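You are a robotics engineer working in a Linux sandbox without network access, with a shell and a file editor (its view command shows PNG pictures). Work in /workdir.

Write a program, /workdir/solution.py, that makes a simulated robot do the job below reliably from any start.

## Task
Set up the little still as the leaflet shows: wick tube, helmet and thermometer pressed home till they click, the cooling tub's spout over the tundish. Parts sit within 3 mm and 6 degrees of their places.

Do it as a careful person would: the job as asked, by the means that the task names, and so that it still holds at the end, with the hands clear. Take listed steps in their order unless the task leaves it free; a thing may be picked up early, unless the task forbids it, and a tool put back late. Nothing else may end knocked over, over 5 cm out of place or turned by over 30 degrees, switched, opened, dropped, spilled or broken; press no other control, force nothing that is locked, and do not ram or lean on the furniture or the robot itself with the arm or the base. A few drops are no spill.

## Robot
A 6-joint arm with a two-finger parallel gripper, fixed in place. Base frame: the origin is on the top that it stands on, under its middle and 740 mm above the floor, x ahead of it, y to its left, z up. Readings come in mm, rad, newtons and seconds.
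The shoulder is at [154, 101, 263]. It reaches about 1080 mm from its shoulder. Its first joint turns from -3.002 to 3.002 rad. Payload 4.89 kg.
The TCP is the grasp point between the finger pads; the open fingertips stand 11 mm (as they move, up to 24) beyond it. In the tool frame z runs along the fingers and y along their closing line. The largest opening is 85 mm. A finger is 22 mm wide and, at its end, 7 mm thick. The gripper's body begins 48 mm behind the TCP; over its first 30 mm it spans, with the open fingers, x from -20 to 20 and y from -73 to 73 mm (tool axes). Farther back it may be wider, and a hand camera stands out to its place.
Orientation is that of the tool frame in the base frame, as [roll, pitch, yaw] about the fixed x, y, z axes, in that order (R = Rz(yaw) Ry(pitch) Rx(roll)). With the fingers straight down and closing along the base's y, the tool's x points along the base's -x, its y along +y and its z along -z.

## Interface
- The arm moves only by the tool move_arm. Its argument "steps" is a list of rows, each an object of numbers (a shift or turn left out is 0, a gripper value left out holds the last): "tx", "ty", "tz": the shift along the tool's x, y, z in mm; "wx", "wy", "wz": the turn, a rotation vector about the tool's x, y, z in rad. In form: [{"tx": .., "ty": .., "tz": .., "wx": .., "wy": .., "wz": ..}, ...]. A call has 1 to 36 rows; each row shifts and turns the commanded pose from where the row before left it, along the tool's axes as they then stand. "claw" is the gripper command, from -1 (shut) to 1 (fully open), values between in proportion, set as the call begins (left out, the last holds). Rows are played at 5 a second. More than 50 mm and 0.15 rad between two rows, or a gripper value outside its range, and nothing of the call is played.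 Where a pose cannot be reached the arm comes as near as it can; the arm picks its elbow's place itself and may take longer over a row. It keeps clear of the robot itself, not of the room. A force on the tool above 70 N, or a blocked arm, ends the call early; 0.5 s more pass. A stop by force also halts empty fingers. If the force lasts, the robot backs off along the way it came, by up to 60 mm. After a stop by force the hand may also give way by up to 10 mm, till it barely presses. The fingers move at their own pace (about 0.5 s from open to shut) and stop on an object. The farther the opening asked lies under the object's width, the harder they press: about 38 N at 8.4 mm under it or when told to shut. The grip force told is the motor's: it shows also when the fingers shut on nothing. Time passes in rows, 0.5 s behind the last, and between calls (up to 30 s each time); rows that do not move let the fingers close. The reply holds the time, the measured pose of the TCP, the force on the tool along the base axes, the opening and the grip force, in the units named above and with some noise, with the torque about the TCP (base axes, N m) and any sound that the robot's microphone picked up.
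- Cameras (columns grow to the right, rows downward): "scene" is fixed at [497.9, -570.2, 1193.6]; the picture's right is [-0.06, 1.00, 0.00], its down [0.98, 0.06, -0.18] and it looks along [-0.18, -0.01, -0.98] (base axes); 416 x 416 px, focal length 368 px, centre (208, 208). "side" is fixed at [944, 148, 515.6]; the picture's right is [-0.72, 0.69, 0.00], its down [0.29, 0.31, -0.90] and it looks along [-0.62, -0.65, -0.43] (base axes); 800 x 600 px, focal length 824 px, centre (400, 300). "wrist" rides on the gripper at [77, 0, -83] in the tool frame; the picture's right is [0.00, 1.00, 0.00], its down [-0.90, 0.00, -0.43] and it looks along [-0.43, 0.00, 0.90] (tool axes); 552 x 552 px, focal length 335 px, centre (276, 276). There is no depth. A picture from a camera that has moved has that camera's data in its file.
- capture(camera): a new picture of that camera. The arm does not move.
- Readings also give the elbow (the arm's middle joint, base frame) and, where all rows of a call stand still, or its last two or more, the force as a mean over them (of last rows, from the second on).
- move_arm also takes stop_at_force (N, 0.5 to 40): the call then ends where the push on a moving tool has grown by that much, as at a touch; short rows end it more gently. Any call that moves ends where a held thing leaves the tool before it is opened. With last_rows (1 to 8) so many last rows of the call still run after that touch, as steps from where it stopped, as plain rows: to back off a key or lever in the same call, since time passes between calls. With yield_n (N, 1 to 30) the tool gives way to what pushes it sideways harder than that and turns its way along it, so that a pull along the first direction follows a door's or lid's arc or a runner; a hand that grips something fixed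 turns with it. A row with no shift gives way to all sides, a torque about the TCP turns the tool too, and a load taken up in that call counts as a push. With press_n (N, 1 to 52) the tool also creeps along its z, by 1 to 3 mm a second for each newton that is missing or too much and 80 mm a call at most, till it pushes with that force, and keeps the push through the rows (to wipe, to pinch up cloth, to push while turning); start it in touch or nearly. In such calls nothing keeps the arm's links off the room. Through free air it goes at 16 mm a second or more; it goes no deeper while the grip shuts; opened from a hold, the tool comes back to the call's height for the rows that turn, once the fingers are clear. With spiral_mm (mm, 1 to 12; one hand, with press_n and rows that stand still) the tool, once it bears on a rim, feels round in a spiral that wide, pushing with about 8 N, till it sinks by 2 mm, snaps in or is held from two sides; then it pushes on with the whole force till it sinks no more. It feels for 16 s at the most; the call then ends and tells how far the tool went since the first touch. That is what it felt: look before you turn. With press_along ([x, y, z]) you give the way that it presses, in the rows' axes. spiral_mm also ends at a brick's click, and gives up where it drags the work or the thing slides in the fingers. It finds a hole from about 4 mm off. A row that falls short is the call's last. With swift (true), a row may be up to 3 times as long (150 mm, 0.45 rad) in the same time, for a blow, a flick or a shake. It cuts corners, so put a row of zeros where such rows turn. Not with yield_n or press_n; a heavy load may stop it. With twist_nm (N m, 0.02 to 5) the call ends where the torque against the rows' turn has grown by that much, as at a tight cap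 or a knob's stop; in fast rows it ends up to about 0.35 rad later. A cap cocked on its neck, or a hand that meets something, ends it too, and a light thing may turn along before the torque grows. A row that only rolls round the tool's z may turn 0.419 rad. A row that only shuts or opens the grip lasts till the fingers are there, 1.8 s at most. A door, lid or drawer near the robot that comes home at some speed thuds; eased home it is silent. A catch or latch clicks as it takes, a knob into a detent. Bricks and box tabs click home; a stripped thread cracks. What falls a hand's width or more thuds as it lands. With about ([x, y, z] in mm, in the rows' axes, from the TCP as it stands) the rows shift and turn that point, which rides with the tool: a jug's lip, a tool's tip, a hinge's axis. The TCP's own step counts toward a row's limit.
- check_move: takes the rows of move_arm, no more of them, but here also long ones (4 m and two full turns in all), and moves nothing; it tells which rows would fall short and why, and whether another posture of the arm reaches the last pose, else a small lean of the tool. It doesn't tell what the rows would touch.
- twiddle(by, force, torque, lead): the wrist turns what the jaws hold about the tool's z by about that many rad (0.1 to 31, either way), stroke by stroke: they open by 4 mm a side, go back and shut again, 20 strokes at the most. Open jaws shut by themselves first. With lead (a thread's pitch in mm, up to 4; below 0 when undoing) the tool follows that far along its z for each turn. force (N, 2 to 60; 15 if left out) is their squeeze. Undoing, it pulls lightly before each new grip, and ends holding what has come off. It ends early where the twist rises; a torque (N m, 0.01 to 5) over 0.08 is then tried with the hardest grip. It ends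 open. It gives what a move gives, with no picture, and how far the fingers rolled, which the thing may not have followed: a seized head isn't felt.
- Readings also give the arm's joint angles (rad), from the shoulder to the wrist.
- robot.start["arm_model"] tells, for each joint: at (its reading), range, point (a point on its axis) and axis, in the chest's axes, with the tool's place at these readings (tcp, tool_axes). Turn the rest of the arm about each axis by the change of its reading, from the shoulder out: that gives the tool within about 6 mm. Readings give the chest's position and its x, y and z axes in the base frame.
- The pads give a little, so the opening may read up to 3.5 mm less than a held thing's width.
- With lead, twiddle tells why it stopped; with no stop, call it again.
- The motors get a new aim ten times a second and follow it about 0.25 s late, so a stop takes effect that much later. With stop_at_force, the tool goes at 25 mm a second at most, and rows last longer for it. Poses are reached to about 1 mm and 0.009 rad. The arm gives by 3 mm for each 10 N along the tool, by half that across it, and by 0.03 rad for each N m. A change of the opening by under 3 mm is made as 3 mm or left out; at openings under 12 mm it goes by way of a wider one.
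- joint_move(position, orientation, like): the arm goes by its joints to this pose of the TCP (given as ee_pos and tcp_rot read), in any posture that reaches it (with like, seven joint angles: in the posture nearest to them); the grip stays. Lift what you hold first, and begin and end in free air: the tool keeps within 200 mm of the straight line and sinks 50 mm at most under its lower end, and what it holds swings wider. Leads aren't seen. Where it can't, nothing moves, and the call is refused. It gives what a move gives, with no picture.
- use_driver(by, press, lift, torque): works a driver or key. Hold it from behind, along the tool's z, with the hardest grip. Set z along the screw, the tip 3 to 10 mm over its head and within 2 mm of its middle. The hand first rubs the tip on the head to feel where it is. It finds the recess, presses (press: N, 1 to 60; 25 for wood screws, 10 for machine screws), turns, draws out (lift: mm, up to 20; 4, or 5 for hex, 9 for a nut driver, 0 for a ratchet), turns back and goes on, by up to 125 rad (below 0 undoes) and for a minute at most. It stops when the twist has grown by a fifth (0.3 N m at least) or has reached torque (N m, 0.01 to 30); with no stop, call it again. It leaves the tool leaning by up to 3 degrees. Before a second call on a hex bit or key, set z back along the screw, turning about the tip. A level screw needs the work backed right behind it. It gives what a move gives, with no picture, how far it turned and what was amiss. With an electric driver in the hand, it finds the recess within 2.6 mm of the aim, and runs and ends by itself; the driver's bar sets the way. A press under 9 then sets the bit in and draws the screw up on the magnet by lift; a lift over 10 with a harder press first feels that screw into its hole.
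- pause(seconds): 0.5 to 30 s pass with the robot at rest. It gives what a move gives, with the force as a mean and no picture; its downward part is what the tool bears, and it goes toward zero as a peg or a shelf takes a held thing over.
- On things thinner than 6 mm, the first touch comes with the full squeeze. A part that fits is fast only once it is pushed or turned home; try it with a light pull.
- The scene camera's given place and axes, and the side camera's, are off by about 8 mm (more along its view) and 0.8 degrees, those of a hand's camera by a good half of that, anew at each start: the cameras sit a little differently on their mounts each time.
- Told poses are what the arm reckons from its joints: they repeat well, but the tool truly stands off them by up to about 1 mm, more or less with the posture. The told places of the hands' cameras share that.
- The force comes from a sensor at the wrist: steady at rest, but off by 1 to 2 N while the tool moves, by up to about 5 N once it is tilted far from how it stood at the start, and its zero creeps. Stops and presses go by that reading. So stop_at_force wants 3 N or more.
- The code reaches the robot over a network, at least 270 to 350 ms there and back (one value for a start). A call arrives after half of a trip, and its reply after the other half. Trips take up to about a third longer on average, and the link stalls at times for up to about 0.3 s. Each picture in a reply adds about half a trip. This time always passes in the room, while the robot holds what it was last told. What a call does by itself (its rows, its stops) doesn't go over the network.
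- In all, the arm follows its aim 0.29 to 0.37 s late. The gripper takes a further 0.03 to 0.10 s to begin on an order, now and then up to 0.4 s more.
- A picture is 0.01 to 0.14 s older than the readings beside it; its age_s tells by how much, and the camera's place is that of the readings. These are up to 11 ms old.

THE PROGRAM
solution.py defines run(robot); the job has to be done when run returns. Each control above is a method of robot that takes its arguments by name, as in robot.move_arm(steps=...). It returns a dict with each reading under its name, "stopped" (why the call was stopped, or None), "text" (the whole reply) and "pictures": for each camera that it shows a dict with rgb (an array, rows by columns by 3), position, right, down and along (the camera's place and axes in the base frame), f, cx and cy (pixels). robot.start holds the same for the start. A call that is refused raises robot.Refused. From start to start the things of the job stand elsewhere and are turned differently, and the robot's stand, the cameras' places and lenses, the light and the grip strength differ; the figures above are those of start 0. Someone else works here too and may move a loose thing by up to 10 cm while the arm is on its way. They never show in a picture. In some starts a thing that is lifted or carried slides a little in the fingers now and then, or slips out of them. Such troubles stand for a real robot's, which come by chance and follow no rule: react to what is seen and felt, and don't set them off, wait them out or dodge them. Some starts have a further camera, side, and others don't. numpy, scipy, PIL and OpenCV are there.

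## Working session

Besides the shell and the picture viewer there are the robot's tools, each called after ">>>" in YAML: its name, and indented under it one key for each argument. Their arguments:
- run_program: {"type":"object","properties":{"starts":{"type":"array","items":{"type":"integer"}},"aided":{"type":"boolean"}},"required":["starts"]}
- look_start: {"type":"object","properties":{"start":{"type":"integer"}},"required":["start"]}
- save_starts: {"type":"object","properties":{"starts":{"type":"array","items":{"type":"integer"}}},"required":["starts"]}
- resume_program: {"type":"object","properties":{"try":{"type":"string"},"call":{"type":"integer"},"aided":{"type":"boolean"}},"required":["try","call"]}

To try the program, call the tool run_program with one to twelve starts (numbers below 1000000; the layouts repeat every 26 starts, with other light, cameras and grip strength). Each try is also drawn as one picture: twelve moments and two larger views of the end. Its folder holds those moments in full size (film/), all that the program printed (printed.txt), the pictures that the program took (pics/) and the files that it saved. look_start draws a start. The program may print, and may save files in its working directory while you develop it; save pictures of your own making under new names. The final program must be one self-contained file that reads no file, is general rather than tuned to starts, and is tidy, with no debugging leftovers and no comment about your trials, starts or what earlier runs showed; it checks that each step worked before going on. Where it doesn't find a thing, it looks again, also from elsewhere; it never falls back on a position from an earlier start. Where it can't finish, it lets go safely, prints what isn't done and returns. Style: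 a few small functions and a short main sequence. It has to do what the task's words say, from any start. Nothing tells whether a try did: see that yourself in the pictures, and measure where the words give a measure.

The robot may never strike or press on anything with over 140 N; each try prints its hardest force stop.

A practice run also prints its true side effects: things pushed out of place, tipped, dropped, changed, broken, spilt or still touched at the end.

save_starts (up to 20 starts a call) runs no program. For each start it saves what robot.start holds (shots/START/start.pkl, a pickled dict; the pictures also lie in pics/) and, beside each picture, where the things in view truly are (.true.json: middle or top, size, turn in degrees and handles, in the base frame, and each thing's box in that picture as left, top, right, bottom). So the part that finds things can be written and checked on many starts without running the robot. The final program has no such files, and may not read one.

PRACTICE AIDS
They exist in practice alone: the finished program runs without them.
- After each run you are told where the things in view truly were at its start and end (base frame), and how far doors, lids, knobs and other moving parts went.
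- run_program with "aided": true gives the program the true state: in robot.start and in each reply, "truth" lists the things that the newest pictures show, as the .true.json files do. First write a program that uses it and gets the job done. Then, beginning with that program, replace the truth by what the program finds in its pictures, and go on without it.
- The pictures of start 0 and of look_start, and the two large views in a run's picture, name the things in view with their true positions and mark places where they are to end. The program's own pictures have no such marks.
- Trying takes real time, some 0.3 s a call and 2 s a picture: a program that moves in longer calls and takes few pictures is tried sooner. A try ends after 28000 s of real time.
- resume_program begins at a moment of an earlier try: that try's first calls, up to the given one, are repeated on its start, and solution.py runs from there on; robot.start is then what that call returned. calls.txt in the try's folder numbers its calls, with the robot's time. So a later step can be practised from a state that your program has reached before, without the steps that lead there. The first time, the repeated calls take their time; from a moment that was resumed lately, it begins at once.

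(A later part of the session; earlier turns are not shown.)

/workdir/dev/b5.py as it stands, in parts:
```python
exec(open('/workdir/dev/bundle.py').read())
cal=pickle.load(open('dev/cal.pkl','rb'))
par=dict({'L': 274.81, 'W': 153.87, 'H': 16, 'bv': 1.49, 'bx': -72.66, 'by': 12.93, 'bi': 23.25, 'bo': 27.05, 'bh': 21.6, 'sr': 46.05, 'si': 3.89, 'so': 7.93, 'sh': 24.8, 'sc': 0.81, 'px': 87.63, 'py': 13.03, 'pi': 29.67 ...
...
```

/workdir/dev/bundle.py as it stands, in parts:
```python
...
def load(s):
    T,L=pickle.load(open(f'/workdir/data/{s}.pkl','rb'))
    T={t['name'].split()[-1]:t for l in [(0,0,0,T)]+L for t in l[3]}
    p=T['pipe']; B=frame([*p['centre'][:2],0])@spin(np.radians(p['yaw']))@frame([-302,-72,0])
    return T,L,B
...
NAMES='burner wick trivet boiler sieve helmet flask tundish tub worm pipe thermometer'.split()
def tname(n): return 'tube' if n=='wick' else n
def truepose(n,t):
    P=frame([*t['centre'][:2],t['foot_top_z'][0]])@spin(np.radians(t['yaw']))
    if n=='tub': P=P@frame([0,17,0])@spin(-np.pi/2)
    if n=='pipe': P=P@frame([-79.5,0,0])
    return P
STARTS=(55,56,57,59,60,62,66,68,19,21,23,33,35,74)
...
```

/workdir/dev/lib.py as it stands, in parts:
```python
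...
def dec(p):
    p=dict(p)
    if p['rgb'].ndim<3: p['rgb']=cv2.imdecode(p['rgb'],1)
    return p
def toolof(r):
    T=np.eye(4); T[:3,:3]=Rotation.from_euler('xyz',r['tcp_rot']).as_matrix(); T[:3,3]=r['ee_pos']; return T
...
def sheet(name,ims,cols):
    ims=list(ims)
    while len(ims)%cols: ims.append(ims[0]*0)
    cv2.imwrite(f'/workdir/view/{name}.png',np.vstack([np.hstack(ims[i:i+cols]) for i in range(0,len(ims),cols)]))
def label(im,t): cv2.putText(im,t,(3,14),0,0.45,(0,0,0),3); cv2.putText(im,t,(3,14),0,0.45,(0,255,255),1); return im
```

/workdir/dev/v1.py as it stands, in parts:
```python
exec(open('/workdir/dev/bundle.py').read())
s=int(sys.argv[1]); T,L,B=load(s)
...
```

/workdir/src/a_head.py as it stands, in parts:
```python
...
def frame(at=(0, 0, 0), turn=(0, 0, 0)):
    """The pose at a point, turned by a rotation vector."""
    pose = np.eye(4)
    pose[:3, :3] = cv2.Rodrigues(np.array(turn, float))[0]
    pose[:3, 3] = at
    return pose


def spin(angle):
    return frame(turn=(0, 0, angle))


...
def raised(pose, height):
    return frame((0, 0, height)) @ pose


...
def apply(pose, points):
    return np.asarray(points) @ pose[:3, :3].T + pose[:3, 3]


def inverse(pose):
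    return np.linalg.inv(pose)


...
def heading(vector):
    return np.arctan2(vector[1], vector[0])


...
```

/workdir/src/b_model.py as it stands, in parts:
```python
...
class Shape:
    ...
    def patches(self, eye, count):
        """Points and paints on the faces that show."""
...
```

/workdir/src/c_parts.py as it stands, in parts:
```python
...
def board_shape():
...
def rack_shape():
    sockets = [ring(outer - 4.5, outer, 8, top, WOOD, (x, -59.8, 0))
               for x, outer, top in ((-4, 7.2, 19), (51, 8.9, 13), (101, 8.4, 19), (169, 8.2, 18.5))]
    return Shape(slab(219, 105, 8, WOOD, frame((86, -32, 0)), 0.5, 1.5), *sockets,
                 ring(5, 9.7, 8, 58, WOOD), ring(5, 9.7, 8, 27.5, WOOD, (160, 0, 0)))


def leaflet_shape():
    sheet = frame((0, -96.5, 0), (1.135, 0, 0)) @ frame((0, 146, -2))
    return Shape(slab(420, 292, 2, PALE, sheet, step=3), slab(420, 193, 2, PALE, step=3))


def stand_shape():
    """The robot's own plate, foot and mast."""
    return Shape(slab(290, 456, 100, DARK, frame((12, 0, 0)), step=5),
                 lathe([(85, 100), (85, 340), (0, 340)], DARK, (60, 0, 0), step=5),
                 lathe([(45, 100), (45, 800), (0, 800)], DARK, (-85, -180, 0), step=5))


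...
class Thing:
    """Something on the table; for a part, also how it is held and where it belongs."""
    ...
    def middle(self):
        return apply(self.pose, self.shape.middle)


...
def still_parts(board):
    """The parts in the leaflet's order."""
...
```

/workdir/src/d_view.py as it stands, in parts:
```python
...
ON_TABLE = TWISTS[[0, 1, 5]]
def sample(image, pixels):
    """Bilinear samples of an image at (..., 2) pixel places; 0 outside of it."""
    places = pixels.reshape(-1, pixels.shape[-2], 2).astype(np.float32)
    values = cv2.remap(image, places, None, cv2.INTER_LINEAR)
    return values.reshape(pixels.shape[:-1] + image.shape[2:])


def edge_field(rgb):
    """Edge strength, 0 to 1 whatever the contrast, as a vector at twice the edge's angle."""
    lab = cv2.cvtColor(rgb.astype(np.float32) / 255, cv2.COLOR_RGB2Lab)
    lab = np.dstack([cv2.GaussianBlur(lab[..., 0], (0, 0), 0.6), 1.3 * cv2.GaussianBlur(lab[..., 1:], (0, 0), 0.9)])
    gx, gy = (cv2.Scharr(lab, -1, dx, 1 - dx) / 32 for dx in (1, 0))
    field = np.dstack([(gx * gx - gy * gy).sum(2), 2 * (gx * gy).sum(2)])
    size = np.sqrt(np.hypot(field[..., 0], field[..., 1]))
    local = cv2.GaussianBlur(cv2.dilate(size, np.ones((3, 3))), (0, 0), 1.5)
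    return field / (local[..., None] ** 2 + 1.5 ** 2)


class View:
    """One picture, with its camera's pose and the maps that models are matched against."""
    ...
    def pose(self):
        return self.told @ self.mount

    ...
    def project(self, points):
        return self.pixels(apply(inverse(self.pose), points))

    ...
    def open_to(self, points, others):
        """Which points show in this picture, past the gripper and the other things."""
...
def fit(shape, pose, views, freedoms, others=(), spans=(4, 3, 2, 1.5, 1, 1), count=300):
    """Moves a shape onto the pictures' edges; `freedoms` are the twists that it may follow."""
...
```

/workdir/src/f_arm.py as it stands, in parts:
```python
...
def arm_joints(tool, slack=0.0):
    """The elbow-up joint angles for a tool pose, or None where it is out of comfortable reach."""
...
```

View /workdir/view/g1.png

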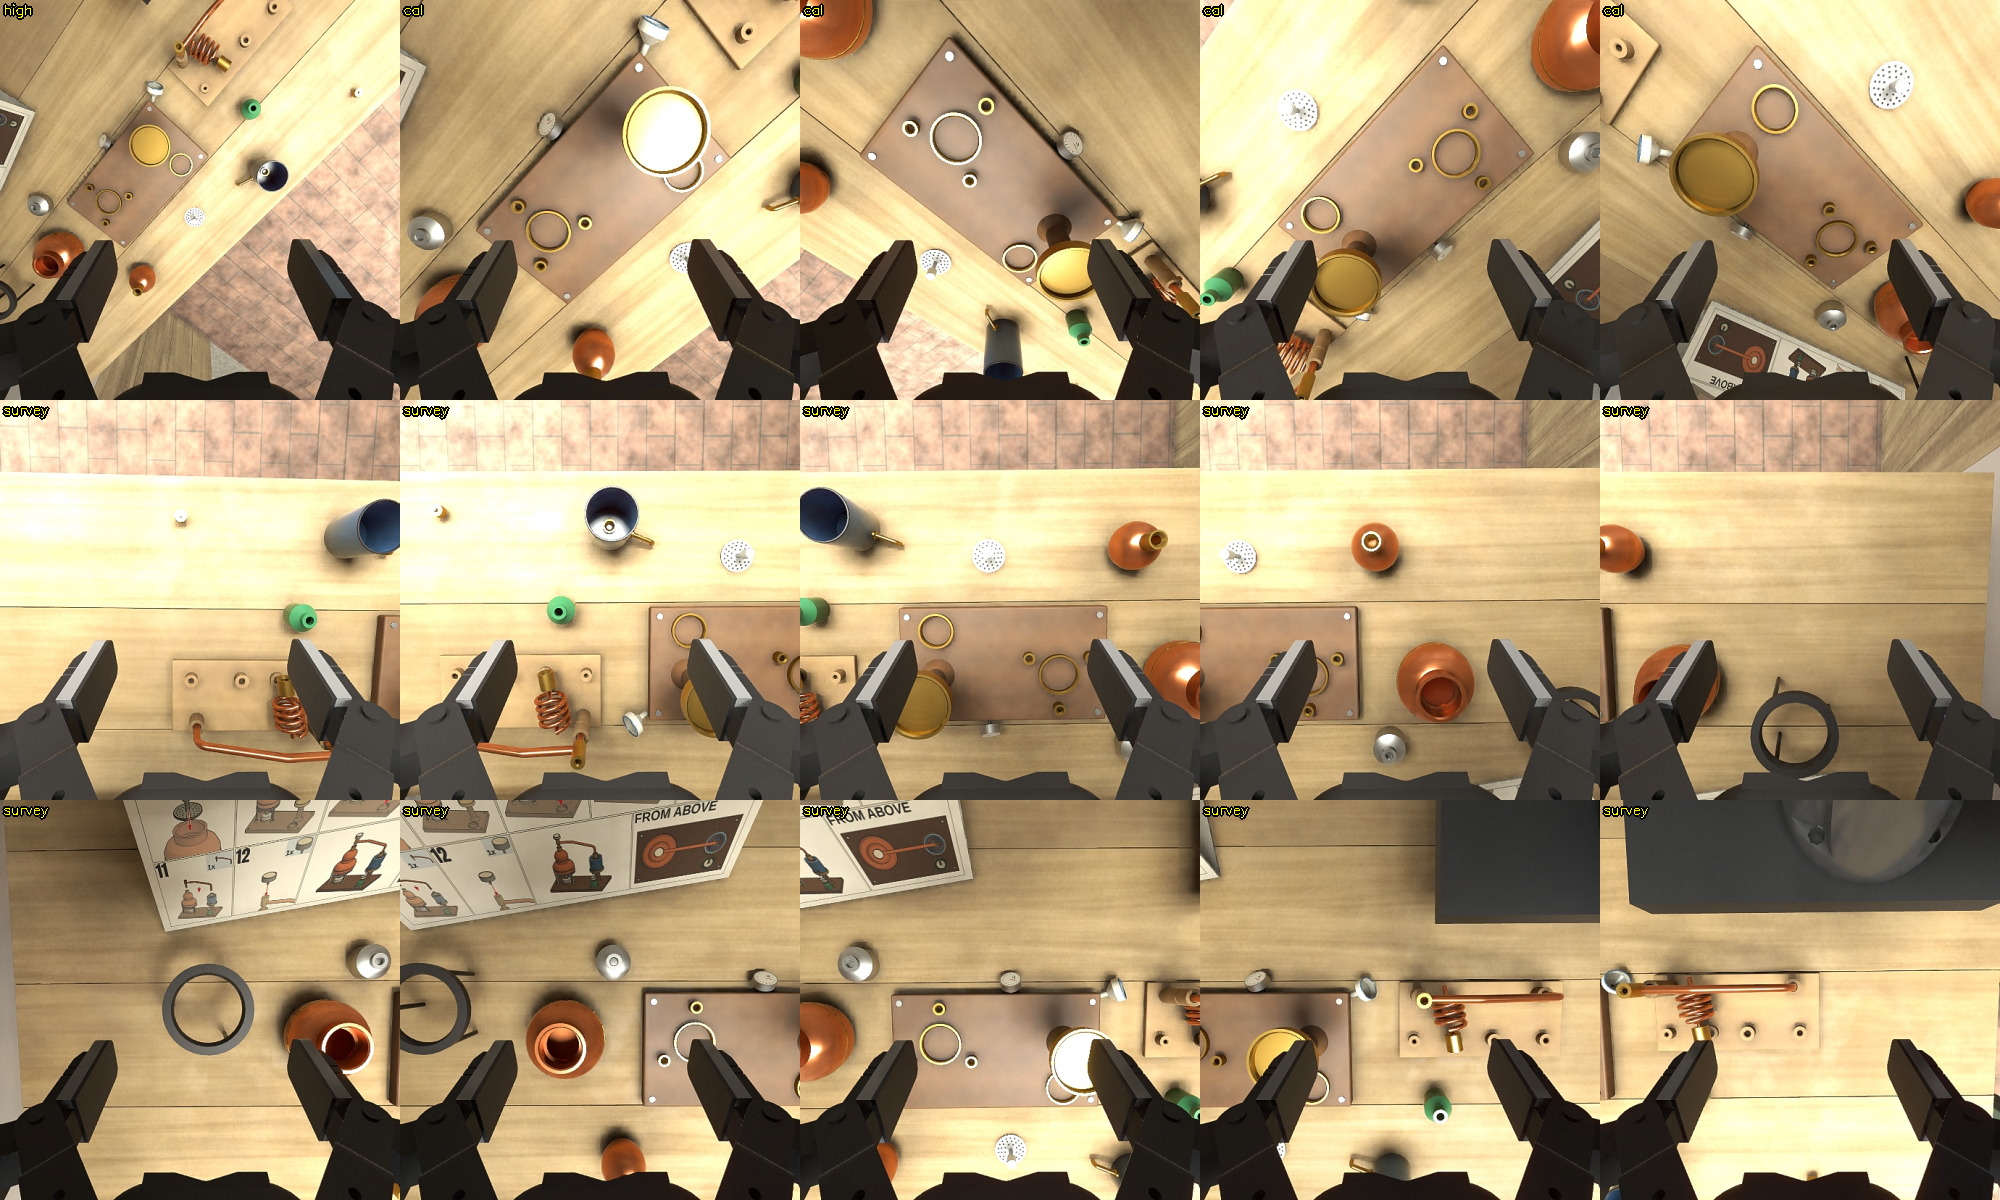

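```bash
cd /workdir
cat > dev/col1.py <<'E'
exec(open('/workdir/dev/bundle.py').read())
cal=pickle.load(open('dev/cal.pkl','rb'))
board=Thing('board',board_shape()); parts=still_parts(board); rack=Thing('rack',rack_shape()); leaf=Thing('leaflet',leaflet_shape()); stand=Thing('stand',stand_shape(),pose=np.eye(4))
out={}; poses={}
rng=np.random.default_rng(0)
for s in STARTS:
    T,L,_=load(s); B,m=cal[s]; board.pose=B; rack.pose=B@frame((226.4,73,0))
    V=[View(dec(l[1]),m,85) for l in L]
    leaf.pose=frame([*T['leaflet']['centre'][:2],0])@spin(np.radians(T['leaflet']['yaw']))
    tip=[]
    for n,p in zip(NAMES,parts):
        t=T[tname(n)]; p.pose=truepose(n,t) if not t['tilt'] else None
        if t['tilt']: tip.append(t['centre'])
    th=[t for t in parts+[board,rack,leaf,stand] if t.pose is not None]
    for p in parts:
        if p.pose is not None:
            near=[v for v in V if v.open_to(p.middle[None],[])[0]]
            p.pose=fit(p.shape,p.pose,near[-4:],ON_TABLE,[t for t in th if t is not p],spans=(2,1.5,1))
    poses[s]={p.name:p.pose for p in th}
    rows=[]
    for k,v in enumerate(V):
        rgb=cv2.GaussianBlur(v.rgb.astype(np.float32),(0,0),.8)
        for i,p in enumerate(parts+[board,rack]):
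            if p.pose is None: continue
            pts,c=p.shape.patches(apply(inverse(p.pose),v.pose[:3,3]),200); pts=apply(p.pose,pts)
            ok=v.open_to(pts,[t for t in th if t is not p])
            if ok.sum(): rows.append(np.c_[sample(rgb,v.project(pts[ok])[None])[0],c[ok],np.full(ok.sum(),i),np.full(ok.sum(),k)])
        pts=apply(B,np.c_[rng.uniform(-520,520,1500),rng.uniform(-240,250,1500),np.full(1500,.5)])
        for c in tip: pts=pts[np.linalg.norm(pts-c,axis=1)>70]
        ok=v.open_to(pts,th)
        if ok.sum(): rows.append(np.c_[sample(rgb,v.project(pts[ok])[None])[0],np.zeros(ok.sum()),np.full(ok.sum(),14),np.full(ok.sum(),k)])
    out[s]=np.vstack(rows); w=out[s][out[s][:,4]==14][:,:3]
    print(s,len(out[s]),np.percentile(w,[5,50,95],axis=0).round().tolist(),flush=True)
pickle.dump(out,open('dev/col.pkl','wb')); pickle.dump(poses,open('dev/poses.pkl','wb'))
E
time python dev/col1.py; python -c "import matplotlib; print(matplotlib.__version__)"; python -c "import sklearn; print(sklearn.__version__)"
```

```text
55 15868 [[121.0, 103.0, 73.0], [174.0, 151.0, 110.0], [236.0, 210.0, 161.0]]
56 15930 [[113.0, 91.0, 61.0], [176.0, 148.0, 100.0], [238.0, 205.0, 147.0]]
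57 13891 [[114.0, 95.0, 67.0], [175.0, 151.0, 109.0], [231.0, 213.0, 167.0]]
59 15430 [[91.0, 77.0, 53.0], [164.0, 144.0, 102.0], [248.0, 232.0, 182.0]]
60 13924 [[149.0, 123.0, 86.0], [230.0, 197.0, 142.0], [255.0, 255.0, 210.0]]
62 12975 [[145.0, 115.0, 75.0], [202.0, 166.0, 110.0], [254.0, 225.0, 161.0]]
66 14245 [[90.0, 75.0, 54.0], [146.0, 127.0, 94.0], [214.0, 196.0, 155.0]]
68 14912 [[151.0, 116.0, 75.0], [211.0, 168.0, 111.0], [254.0, 226.0, 159.0]]
19 14723 [[90.0, 70.0, 43.0], [132.0, 104.0, 66.0], [178.0, 147.0, 96.0]]
21 15242 [[111.0, 88.0, 60.0], [155.0, 125.0, 86.0], [198.0, 165.0, 117.0]]
23 14890 [[93.0, 74.0, 49.0], [183.0, 152.0, 106.0], [254.0, 247.0, 189.0]]
33 13889 [[106.0, 84.0, 57.0], [147.0, 120.0, 82.0], [187.0, 156.0, 111.0]]
35 15109 [[124.0, 99.0, 67.0], [186.0, 151.0, 103.0], [254.0, 217.0, 154.0]]
74 15614 [[89.0, 76.0, 57.0], [176.0, 159.0, 123.0], [254.0, 254.0, 217.0]]
real	0m41.974s
user	0m42.121s
sys	0m0.625s
Traceback (most recent call last):
  File "<string>", line 1, in <module>
    import matplotlib; print(matplotlib.__version__)
    ^^^^^^^^^^^^^^^^^
ModuleNotFoundError: No module named 'matplotlib'
Traceback (most recent call last):
  File "<string>", line 1, in <module>
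    import sklearn; print(sklearn.__version__)
    ^^^^^^^^^^^^^^
ModuleNotFoundError: No module named 'sklearn'
```

```bash
cd /workdir; cat > dev/col2.py <<'E'
exec(open('/workdir/dev/bundle.py').read())
C=pickle.load(open('dev/col.pkl','rb'))
def feat(rgb,w):
    l=np.log(rgb+8)-np.log(w+8); return np.c_[l[:,0]-l[:,1],l[:,1]-l[:,2],l.mean(1)]
R=[]
for s,a in C.items():
    w=a[a[:,4]==14][:,:3]; w=np.median(w[w.max(1)<240],0); R.append(np.c_[feat(a[:,:3],w),a[:,3:5],a[:,:3]])
R=np.vstack(R); ims=[]
groups=[(n,R[R[:,4]==i]) for i,n in enumerate(NAMES+['board','rack','wood'])]
for n,a in groups:
    im=np.full((300,600,3),60,np.uint8)
    for k,(i,j,sx,sy,ox,oy) in enumerate(((0,1,170,200,130,170),(1,2,200,80,450,90))):
        cv2.line(im,(ox,0),(ox,300),(90,90,90)); cv2.line(im,(k*300,oy),(k*300+300,oy),(90,90,90))
        for r in a[np.random.permutation(len(a))[:5000]]:
            x,y=int(ox+sx*r[i]),int(oy-sy*r[j])
            if k*300<=x<k*300+300 and 0<=y<300: im[y,x]=np.clip(r[7:4:-1]*1.3+20,0,255)
    ims.append(label(im,n))
sheet('g1',ims,3)
E
python dev/col2.py
```

```text
(no output)
```

View /workdir/view/g1.png

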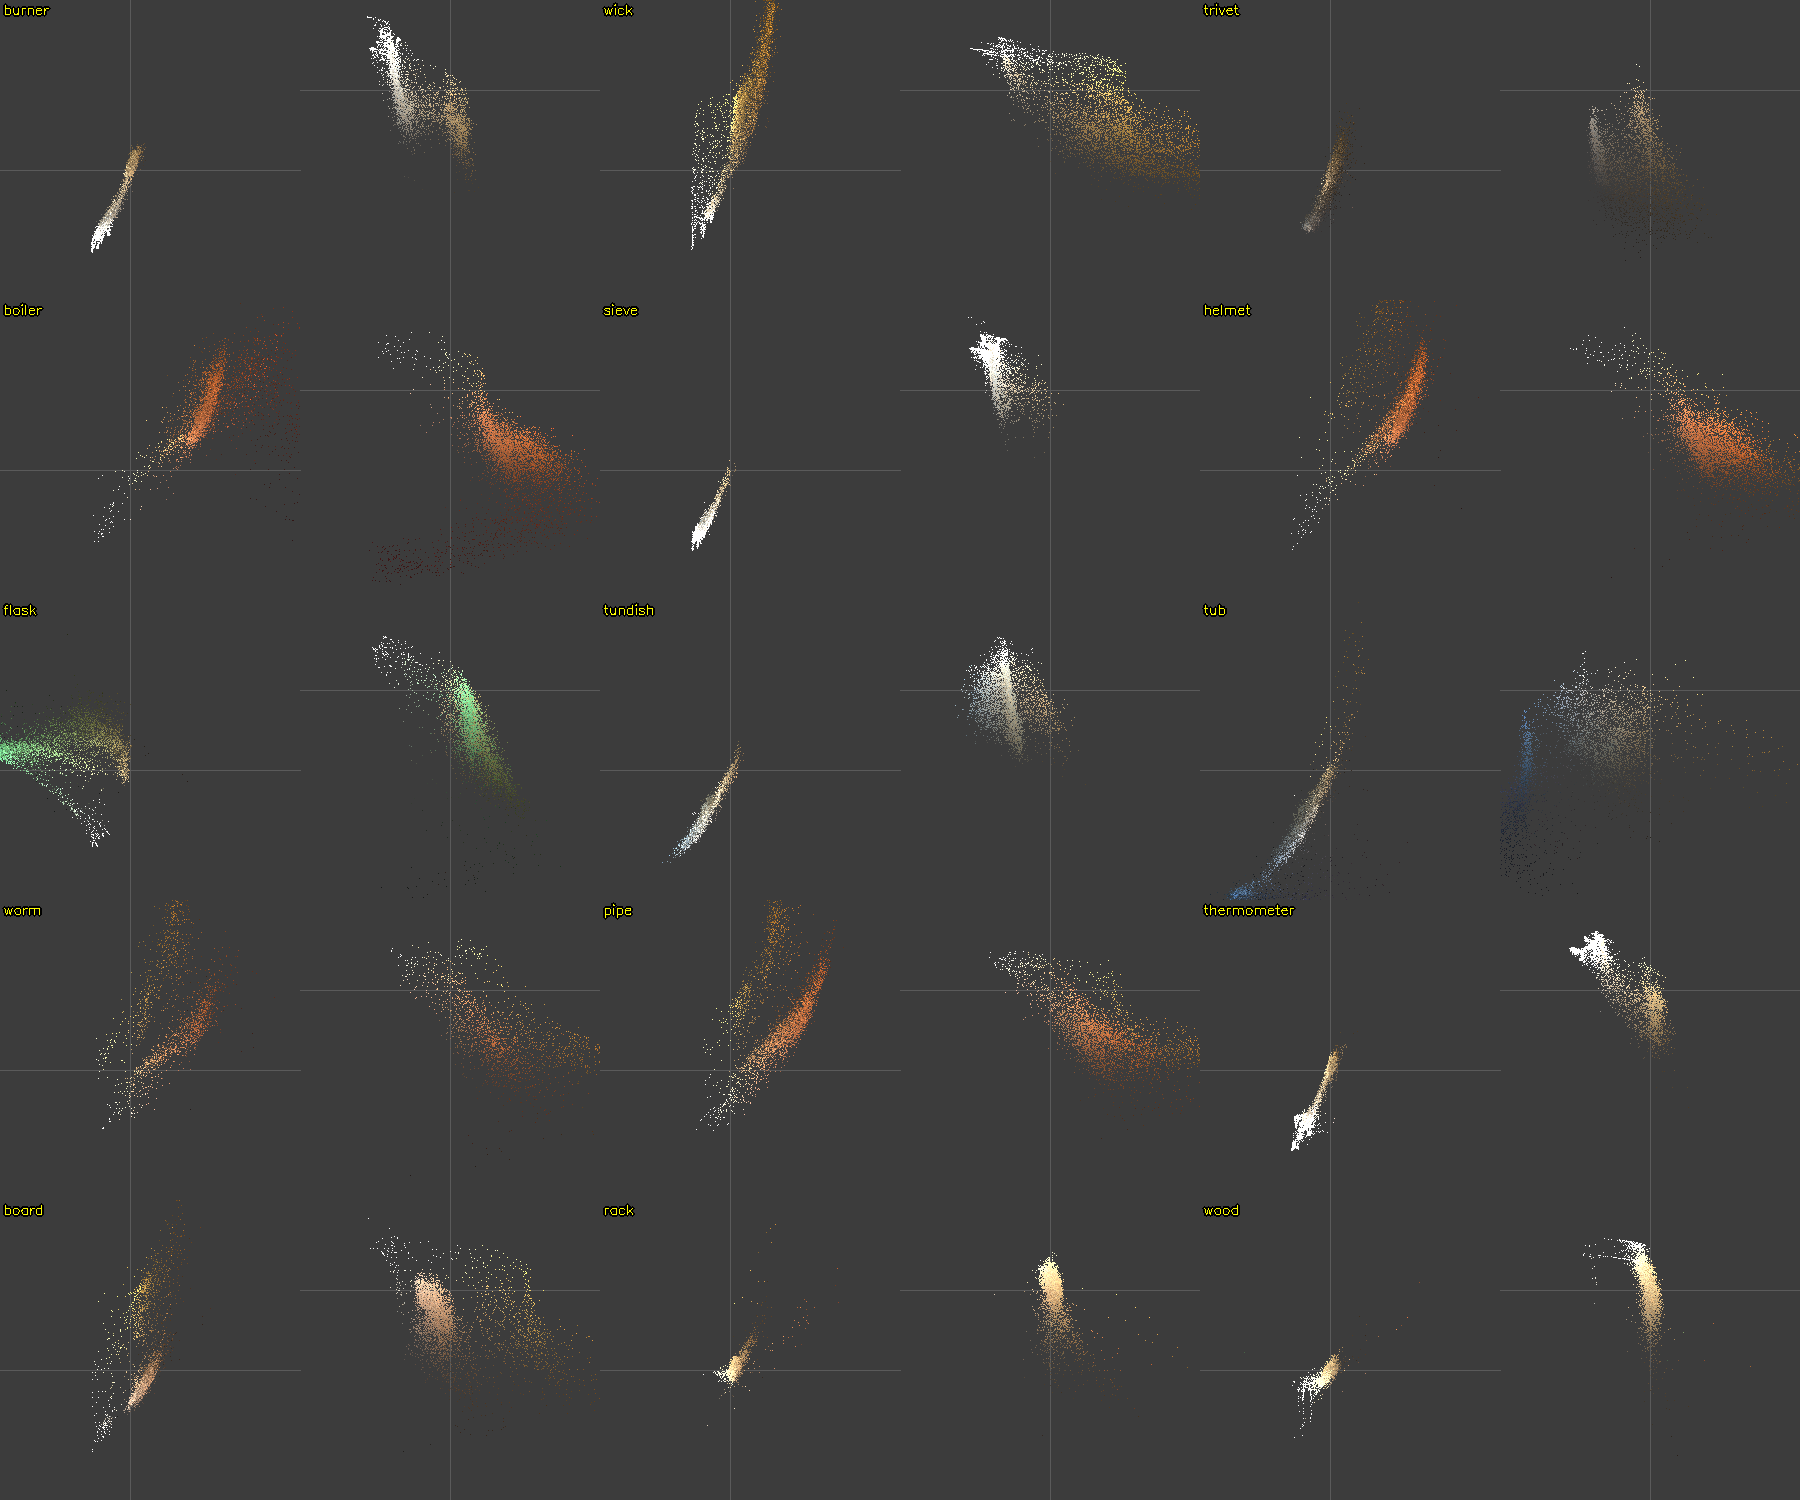

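```bash
cd /workdir; cat > dev/lay.py <<'E'
exec(open('/workdir/dev/bundle.py').read())
np.set_printoptions(precision=2,suppress=True,linewidth=200)
for s in list(range(40)):
    T={t['name'].split()[-1]:t for f in glob.glob(f'shots/{s}/pics/*.true.json') for t in json.load(open(f))['things']}
    st=pickle.load(open(f'shots/{s}/start.pkl','rb'))
    if 'pipe' not in T: print(s,'no pipe'); continue
    B=raised(truepose('pipe',T['pipe']),-8)@frame((-226.4,-73,0)); S=st['pictures']['scene']; aim=S['position']-np.array(S['along'])*S['position'][2]/S['along'][2]
    q=np.delete(st['joint angles'],2)
    print(s,'board',B[:2,3].round(),round(np.degrees(heading(B[:3,0]))),'base in board',apply(inverse(B),(0,0,0))[:2].round(),'aim',apply(inverse(B),aim)[:2].round(),'tcp',apply(inverse(B),st['ee_pos']).round(),q,'ik' if arm_joints(toolof(st)) is not None else 'NOIK', 'side' in st['pictures'])
E
python dev/lay.py; python - <<'E'
import pickle
s=pickle.load(open('/workdir/shots/0/start.pkl','rb')); print([ (j['range']) for j in s['arm_model']['joints']] if 'joints' in s['arm_model'] else s['arm_model'])
E
```

```text
0 board [ 302. -557.] 90 base in board [557. 302.] aim [-26.  22.] tcp [ 290. -241.  383.] [-0.75  0.12  1.61  1.73  1.57 -0.75] ik True
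1 board [ 303. -506.] 90 base in board [506. 303.] aim [  8. -89.] tcp [159. -12. 382.] [-1.25 -0.18  1.9   1.72  1.57 -1.25] ik True
2 board [ 301. -506.] 90 base in board [506. 301.] aim [-21. -81.] tcp [ 163. -203.  363.] [-0.9   0.15  1.62  1.77  1.57 -0.9 ] ik True
3 board [ 303. -557.] 90 base in board [557. 303.] aim [-12. -54.] tcp [ 93. 104. 311.] [-1.56 -0.01  1.93  1.92  1.57 -1.56] ik True
4 board [ 303. -507.] 90 base in board [507. 303.] aim [  -7. -121.] tcp [ -6. 153. 338.] [-1.66  0.06  1.78  1.85  1.57 -1.66] ik True
5 board [ 303. -507.] 90 base in board [507. 303.] aim [-24. -40.] tcp [-39. 207. 368.] [-1.75  0.11  1.66  1.76  1.57 -1.75] ik True
6 board [ 303. -507.] 90 base in board [507. 303.] aim [-63. -99.] tcp [155. -33. 374.] [-1.21 -0.14  1.89  1.75  1.57 -1.21] ik True
7 board [ 303. -507.] 90 base in board [507. 303.] aim [-79. -80.] tcp [ 60. 122. 326.] [-1.6  -0.07  1.95  1.88  1.57 -1.6 ] ik True
8 board [ 302. -457.] 90 base in board [457. 302.] aim [ 88. -65.] tcp [  70. -202.  297.] [-0.95  0.25  1.67  1.93  1.57 -0.94] ik True
9 board [ 302. -507.] 90 base in board [507. 302.] aim [-82. -78.] tcp [  56. -109.  380.] [-1.15  0.16  1.57  1.73  1.57 -1.15] ik True
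10 board [ 253. -507.] 90 base in board [507. 253.] aim [ -7. -48.] tcp [ 306. -129.  374.] [-0.92 -0.32  2.02  1.7   1.57 -0.92] ik True
11 board [ 303. -406.] 90 base in board [406. 303.] aim [-41. -50.] tcp [-63. 244. 358.] [-1.86 -0.08  1.87  1.79  1.57 -1.86] ik True
12 board [ 303. -507.] 90 base in board [507. 303.] aim [ 26. -79.] tcp [ 94. 136. 296.] [-1.64 -0.14  2.09  1.95  1.57 -1.64] ik True
13 board [ 253. -557.] 90 base in board [557. 253.] aim [-77.   8.] tcp [ 96.  59. 343.] [-1.57 -0.04  1.88  1.83  1.57 -1.57] ik True
14 board [ 302. -407.] 90 base in board [407. 302.] aim [ -90. -141.] tcp [ 195. -283.  290.] [-0.62  0.21  1.75  1.95  1.57 -0.62] ik True
15 board [ 253. -557.] 90 base in board [557. 253.] aim [-65. -48.] tcp [-40. 195. 376.] [-1.8   0.22  1.5   1.72  1.57 -1.8 ] ik True
16 board [ 253. -557.] 90 base in board [557. 253.] aim [ 25. -60.] tcp [-30. 209. 325.] [-1.83  0.23  1.63  1.85  1.57 -1.83] ik True
17 board [ 301. -406.] 90 base in board [406. 301.] aim [-84. -35.] tcp [ 165. -270.  365.] [-0.68  0.16  1.61  1.77  1.57 -0.68] ik True
18 board [ 303. -556.] 90 base in board [556. 303.] aim [  38. -128.] tcp [114.  -8. 375.] [-1.32  0.01  1.74  1.75  1.57 -1.32] ik True
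19 board [147. 557.] -90 base in board [ 557. -147.] aim [  6. -34.] tcp [196. 302. 370.] [0.49 0.07 1.7  1.76 1.57 0.49] ik True
20 board [ 303. -506.] 90 base in board [506. 303.] aim [-66. -70.] tcp [-107.  216.  388.] [-1.75  0.26  1.42  1.68  1.57 -1.75] ik True
21 board [ 301. -406.] 90 base in board [406. 301.] aim [-59. -99.] tcp [-52. -81. 362.] [-1.2   0.14  1.63  1.78  1.57 -1.2 ] ik True
22 board [ 303. -507.] 90 base in board [507. 303.] aim [ 64. -17.] tcp [ -2. 259. 288.] [-1.87  0.07  1.91  1.98  1.57 -1.87] ik True
23 board [ 302. -457.] 90 base in board [457. 302.] aim [-64. -97.] tcp [ 250. -285.  350.] [-0.61  0.16  1.64  1.8   1.57 -0.61] ik True
24 board [ 302. -557.] 90 base in board [557. 302.] aim [ 21. -93.] tcp [ 22.  45. 308.] [-1.46  0.2   1.71  1.91  1.57 -1.45] ik True
25 board [ 303. -507.] 90 base in board [507. 303.] aim [-83. -15.] tcp [129.  30. 309.] [-1.37 -0.13  2.05  1.92  1.57 -1.37] ik True
26 board [ 303. -557.] 90 base in board [557. 303.] aim [-71.  -6.] tcp [152.  84. 345.] [-1.51 -0.15  1.97  1.82  1.57 -1.51] ik True
27 board [ 303. -506.] 90 base in board [506. 303.] aim [  42. -112.] tcp [-65. 147. 313.] [-1.64  0.22  1.67  1.89  1.57 -1.64] ik True
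28 board [ 301. -506.] 90 base in board [506. 301.] aim [ 18. -69.] tcp [ 110. -166.  372.] [-1.01  0.16  1.59  1.75  1.57 -1.01] ik True
29 board [ 302. -557.] 90 base in board [557. 302.] aim [-13. -69.] tcp [ 243. -231.  367.] [-0.82  0.16  1.6   1.76  1.57 -0.82] ik True
30 board [ 303. -507.] 90 base in board [507. 303.] aim [ 16. -70.] tcp [173. -73. 389.] [-1.11 -0.12  1.83  1.71  1.57 -1.11] ik True
31 board [ 303. -507.] 90 base in board [507. 303.] aim [  11. -107.] tcp [161. -18. 292.] [-1.24 -0.12  2.08  1.97  1.57 -1.24] ik True
32 board [ 303. -507.] 90 base in board [507. 303.] aim [-8.  9.] tcp [-92. 230. 337.] [-1.77  0.25  1.57  1.82  1.57 -1.77] ik True
33 board [ 302. -507.] 90 base in board [507. 302.] aim [-60. -40.] tcp [ 660. -322.  308.] [0.03 0.24 1.67 1.9  1.57 0.04] ik True
34 board [ 303. -457.] 90 base in board [457. 303.] aim [ 75. -85.] tcp [ -5.  34. 368.] [-1.41  0.01  1.76  1.77  1.57 -1.41] ik True
35 board [ 302. -507.] 90 base in board [507. 302.] aim [-86. -68.] tcp [ 717. -318.  308.] [0.13 0.27 1.62 1.89 1.57 0.13] ik True
36 board [ 252. -507.] 90 base in board [507. 252.] aim [-20. -46.] tcp [ 320. -349.  301.] [-0.57  0.21  1.71  1.92  1.57 -0.57] ik True
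37 board [ 301. -406.] 90 base in board [406. 301.] aim [ -86. -124.] tcp [ 228. -274.  297.] [-0.58  0.15  1.79  1.95  1.57 -0.58] ik True
38 board [ 303. -507.] 90 base in board [507. 303.] aim [ 30. -21.] tcp [ 53. 199. 359.] [-1.77 -0.11  1.9   1.79  1.57 -1.77] ik True
39 board [ 253. -557.] 90 base in board [557. 253.] aim [-58. -81.] tcp [149. -43. 356.] [-1.33 -0.07  1.87  1.8   1.57 -1.33] ik True
{'at': [-0.74944, 0.11467, 0.0, 1.61129, 1.72561, 1.57045, -0.74787], 'range': [[-2.96706, 2.96706], [-1.65806, 1.95477], [0.0, 0.0], [0.03491, 2.86234], [-1.15192, 4.76475], [-2.96706, 2.96706], [-3.05433, 3.05433]], 'point': [[60.0, 0.0, 0.0], [154.0, 101.0, 0.0], [154.0, 101.0, 0.0], [100.4, -28.0, 422.2], [383.9, -291.8, 361.6], [470.4, -198.8, 361.6], [543.6, -266.9, 261.6]], 'axis': [[0.0, 0.0, 1.0], [0.6812, 0.7321, 0.0], [0.0, 0.0, 0.0], [0.6812, 0.7321, 0.0], [-0.6812, -0.7321, 0.0], [-0.7321, 0.6812, 0.0004], [-0.0001, 0.0005, -1.0]], 'slides': [False, False, False, False, False, False, False], 'tcp': [543.6, -266.8, 119.6], 'tool_axes': [[-1.0, 0.0016, 0.0001], [0.0016, 1.0, 0.0005], [-0.0001, 0.0005, -1.0]]}
```

```bash
cd /workdir; cat > dev/col3.py <<'E'
exec(open('/workdir/dev/bundle.py').read())
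np.set_printoptions(precision=2,suppress=True,linewidth=200)
C=pickle.load(open('dev/col.pkl','rb'))
def feat(rgb,w):
    l=np.log(rgb+8)-np.log(w+8); v=l[:,1]-l[:,2]; return np.c_[l[:,0]-l[:,1]-.42*v,v,l.mean(1)]
R=[]
for s,a in C.items():
    w=a[a[:,4]==14][:,:3]; w=np.median(w[w.max(1)<240],0); R.append(np.c_[feat(a[:,:3],w),a[:,3:5],a[:,:3]])
R=np.vstack(R); R=R[R[:,5]<250]
for i,n in enumerate(NAMES+['board','rack','wood']):
    for c in np.unique(R[R[:,4]==i,3]):
        a=R[(R[:,4]==i)&(R[:,3]==c)]; print(n,int(c),len(a),*np.percentile(a[:,:3],[5,25,50,75,95],axis=0).T)
E
python dev/col3.py
```

```text
burner 4 8627 [-0.06 -0.04 -0.02 -0.    0.02] [-0.32 -0.28 -0.23 -0.01  0.07] [-0.65 -0.35 -0.11  0.26  0.6 ]
wick 3 6541 [-0.12 -0.08 -0.05 -0.01  0.03] [-0.05  0.21  0.34  0.49  0.77] [-1.07 -0.79 -0.55 -0.27  0.3 ]
wick 4 833 [-0.08 -0.04 -0.03 -0.02 -0.  ] [-0.24 -0.21 -0.18 -0.11  0.12] [-0.49  0.02  0.24  0.37  0.51]
trivet 7 4360 [-0.02  0.    0.01  0.03  0.07] [-0.28 -0.24 -0.12 -0.01  0.12] [-1.59 -1.22 -0.95 -0.67 -0.31]
boiler 2 5212 [0.2  0.3  0.33 0.37 0.97] [-0.02  0.21  0.3   0.4   0.55] [-1.96 -1.03 -0.79 -0.6  -0.26]
sieve 4 10356 [-0.06 -0.05 -0.04 -0.02 -0.01] [-0.33 -0.3  -0.28 -0.26 -0.15] [-0.19  0.14  0.32  0.45  0.59]
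helmet 2 5025 [0.19 0.28 0.31 0.33 0.36] [0.11 0.23 0.31 0.4  0.53] [-1.1  -0.85 -0.69 -0.52 -0.21]
helmet 3 623 [-0.11 -0.05  0.02  0.1   0.26] [0.19 0.48 0.63 0.78 0.91] [-1.55 -1.18 -1.01 -0.77 -0.09]
flask 5 7684 [-0.83 -0.71 -0.47 -0.26 -0.06] [-0.07  0.08  0.11  0.17  0.27] [-1.28 -0.82 -0.51 -0.23  0.12]
tundish 4 7937 [-0.09 -0.06 -0.05 -0.04  0.  ] [-0.34 -0.25 -0.21 -0.18 -0.05] [-0.62 -0.33 -0.1   0.11  0.34]
tub 3 138 [-0.16 -0.08 -0.03  0.01  0.03] [-0.21  0.09  0.21  0.48  0.65] [-1.23 -0.86 -0.53 -0.2   0.11]
tub 6 4496 [-0.29 -0.12 -0.05 -0.01  0.1 ] [-0.72 -0.62 -0.33 -0.17 -0.03] [-1.9  -1.2  -0.79 -0.5  -0.1 ]
worm 2 1204 [0.04 0.15 0.25 0.31 0.37] [-0.12  0.06  0.18  0.27  0.42] [-1.22 -0.87 -0.61 -0.26  0.24]
worm 3 601 [-0.17 -0.09 -0.04  0.    0.12] [0.12 0.31 0.51 0.69 0.87] [-1.36 -0.9  -0.7  -0.46  0.4 ]
pipe 2 2830 [0.08 0.2  0.27 0.31 0.34] [-0.09  0.13  0.22  0.31  0.48] [-1.09 -0.76 -0.57 -0.37  0.2 ]
pipe 3 728 [-0.12 -0.07 -0.04  0.01  0.12] [0.14 0.34 0.51 0.69 0.81] [-1.   -0.82 -0.68 -0.43  0.14]
thermometer 4 4786 [-0.06 -0.04 -0.01  0.    0.02] [-0.34 -0.27 -0.22 -0.    0.05] [-0.55 -0.18  0.35  0.51  0.63]
board 1 9766 [0.07 0.09 0.11 0.13 0.15] [-0.16 -0.11 -0.07 -0.03  0.04] [-0.99 -0.48 -0.27 -0.11  0.07]
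board 3 1925 [-0.14 -0.09 -0.05 -0.01  0.09] [-0.03  0.23  0.37  0.45  0.69] [-1.23 -0.83 -0.53 -0.19  0.33]
rack 0 8384 [0.01 0.02 0.03 0.03 0.06] [-0.03 -0.    0.02  0.04  0.08] [-0.65 -0.12  0.02  0.12  0.24]
wood 0 100481 [-0.03 -0.01  0.    0.01  0.03] [-0.06 -0.03 -0.01  0.01  0.04] [-0.42 -0.14  0.01  0.18  0.37]
```

```bash
cd /workdir; python - <<'E'
import re
s=open('src/d_view.py').read()
s=s.replace('''def edge_field(rgb):''','''# For each paint, the mean and the spread of (hue, saturation, brightness) against the table's wood.
TONES = np.array([[(0.01, 0.00, -0.1), (0.03, 0.05, 0.45)],
                  [(0.11, -0.07, -0.35), (0.03, 0.07, 0.35)],
                  [(0.36, 0.28, -0.8), (0.14, 0.17, 0.55)],
                  [(-0.06, 0.45, -0.5), (0.07, 0.22, 0.5)],
                  [(-0.04, -0.25, 0.1), (0.035, 0.07, 0.4)],
                  [(-0.55, 0.12, -0.5), (0.22, 0.10, 0.5)],
                  [(-0.12, -0.55, -1.0), (0.13, 0.17, 0.6)],
                  [(0.00, -0.22, -1.2), (0.04, 0.11, 0.45)]], np.float32)


def tones(rgb):
    """Hue, saturation and brightness, on scales where light and colour cast only shift them."""
    red, green, blue = np.moveaxis(np.log(rgb + 8), -1, 0)
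    return np.stack([red - green - 0.42 * (green - blue), green - blue, (red + green + blue) / 3], axis=-1)


def paint_map(rgb, wood):
    """How likely each pixel shows each paint; overexposed channels are read as wood would have them."""
    rgb = cv2.GaussianBlur(rgb.astype(np.float32), (0, 0), 0.8)
    for channel in (1, 0):
        burnt = (rgb[..., channel] > 246) & (rgb[..., 2] < 235)
        rgb[burnt, channel] = np.maximum(rgb[burnt, channel], rgb[burnt, channel + 1] * wood[channel] / wood[channel + 1])
    misses = ((tones(rgb) - tones(wood).astype(np.float32))[..., None, :] - TONES[:, 0]) / TONES[:, 1]
    odds = (1 + np.sum(misses ** 2, axis=-1) / 8) ** -5.5 / TONES[:, 1].prod(axis=1)
    return odds / odds.sum(axis=-1, keepdims=True)


def edge_field(rgb):''')
open('src/d_view.py','w').write(s)
E
cat > dev/col4.py <<'E'
exec(open('/workdir/dev/bundle.py').read())
C=pickle.load(open('dev/col.pkl','rb'))
pal=np.array([(90,90,90),(60,60,140),(0,90,255),(0,230,230),(255,255,255),(0,200,0),(255,80,0),(0,0,0)],np.float32)
ims=[]
for s,ks in ((60,(0,6,12)),(74,(0,6,12)),(19,(0,7,13)),(23,(2,7,13))):
    a=C[s]; w=a[a[:,4]==14][:,:3]; w=np.median(w[w.max(1)<240],0); T,L,B=load(s)
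    for k in ks:
        rgb=dec(L[k][1])['rgb']; t0=time.time(); P=paint_map(rgb,w); dt=time.time()-t0
        ims+=[cv2.resize(x,(330,330),interpolation=cv2.INTER_AREA) for x in (rgb[...,::-1].copy(),(P@pal).astype(np.uint8))]
print(dt,P.dtype); sheet('g1',ims,6)
E
python dev/col4.py
```

```text
0.1600971221923828 float32
```

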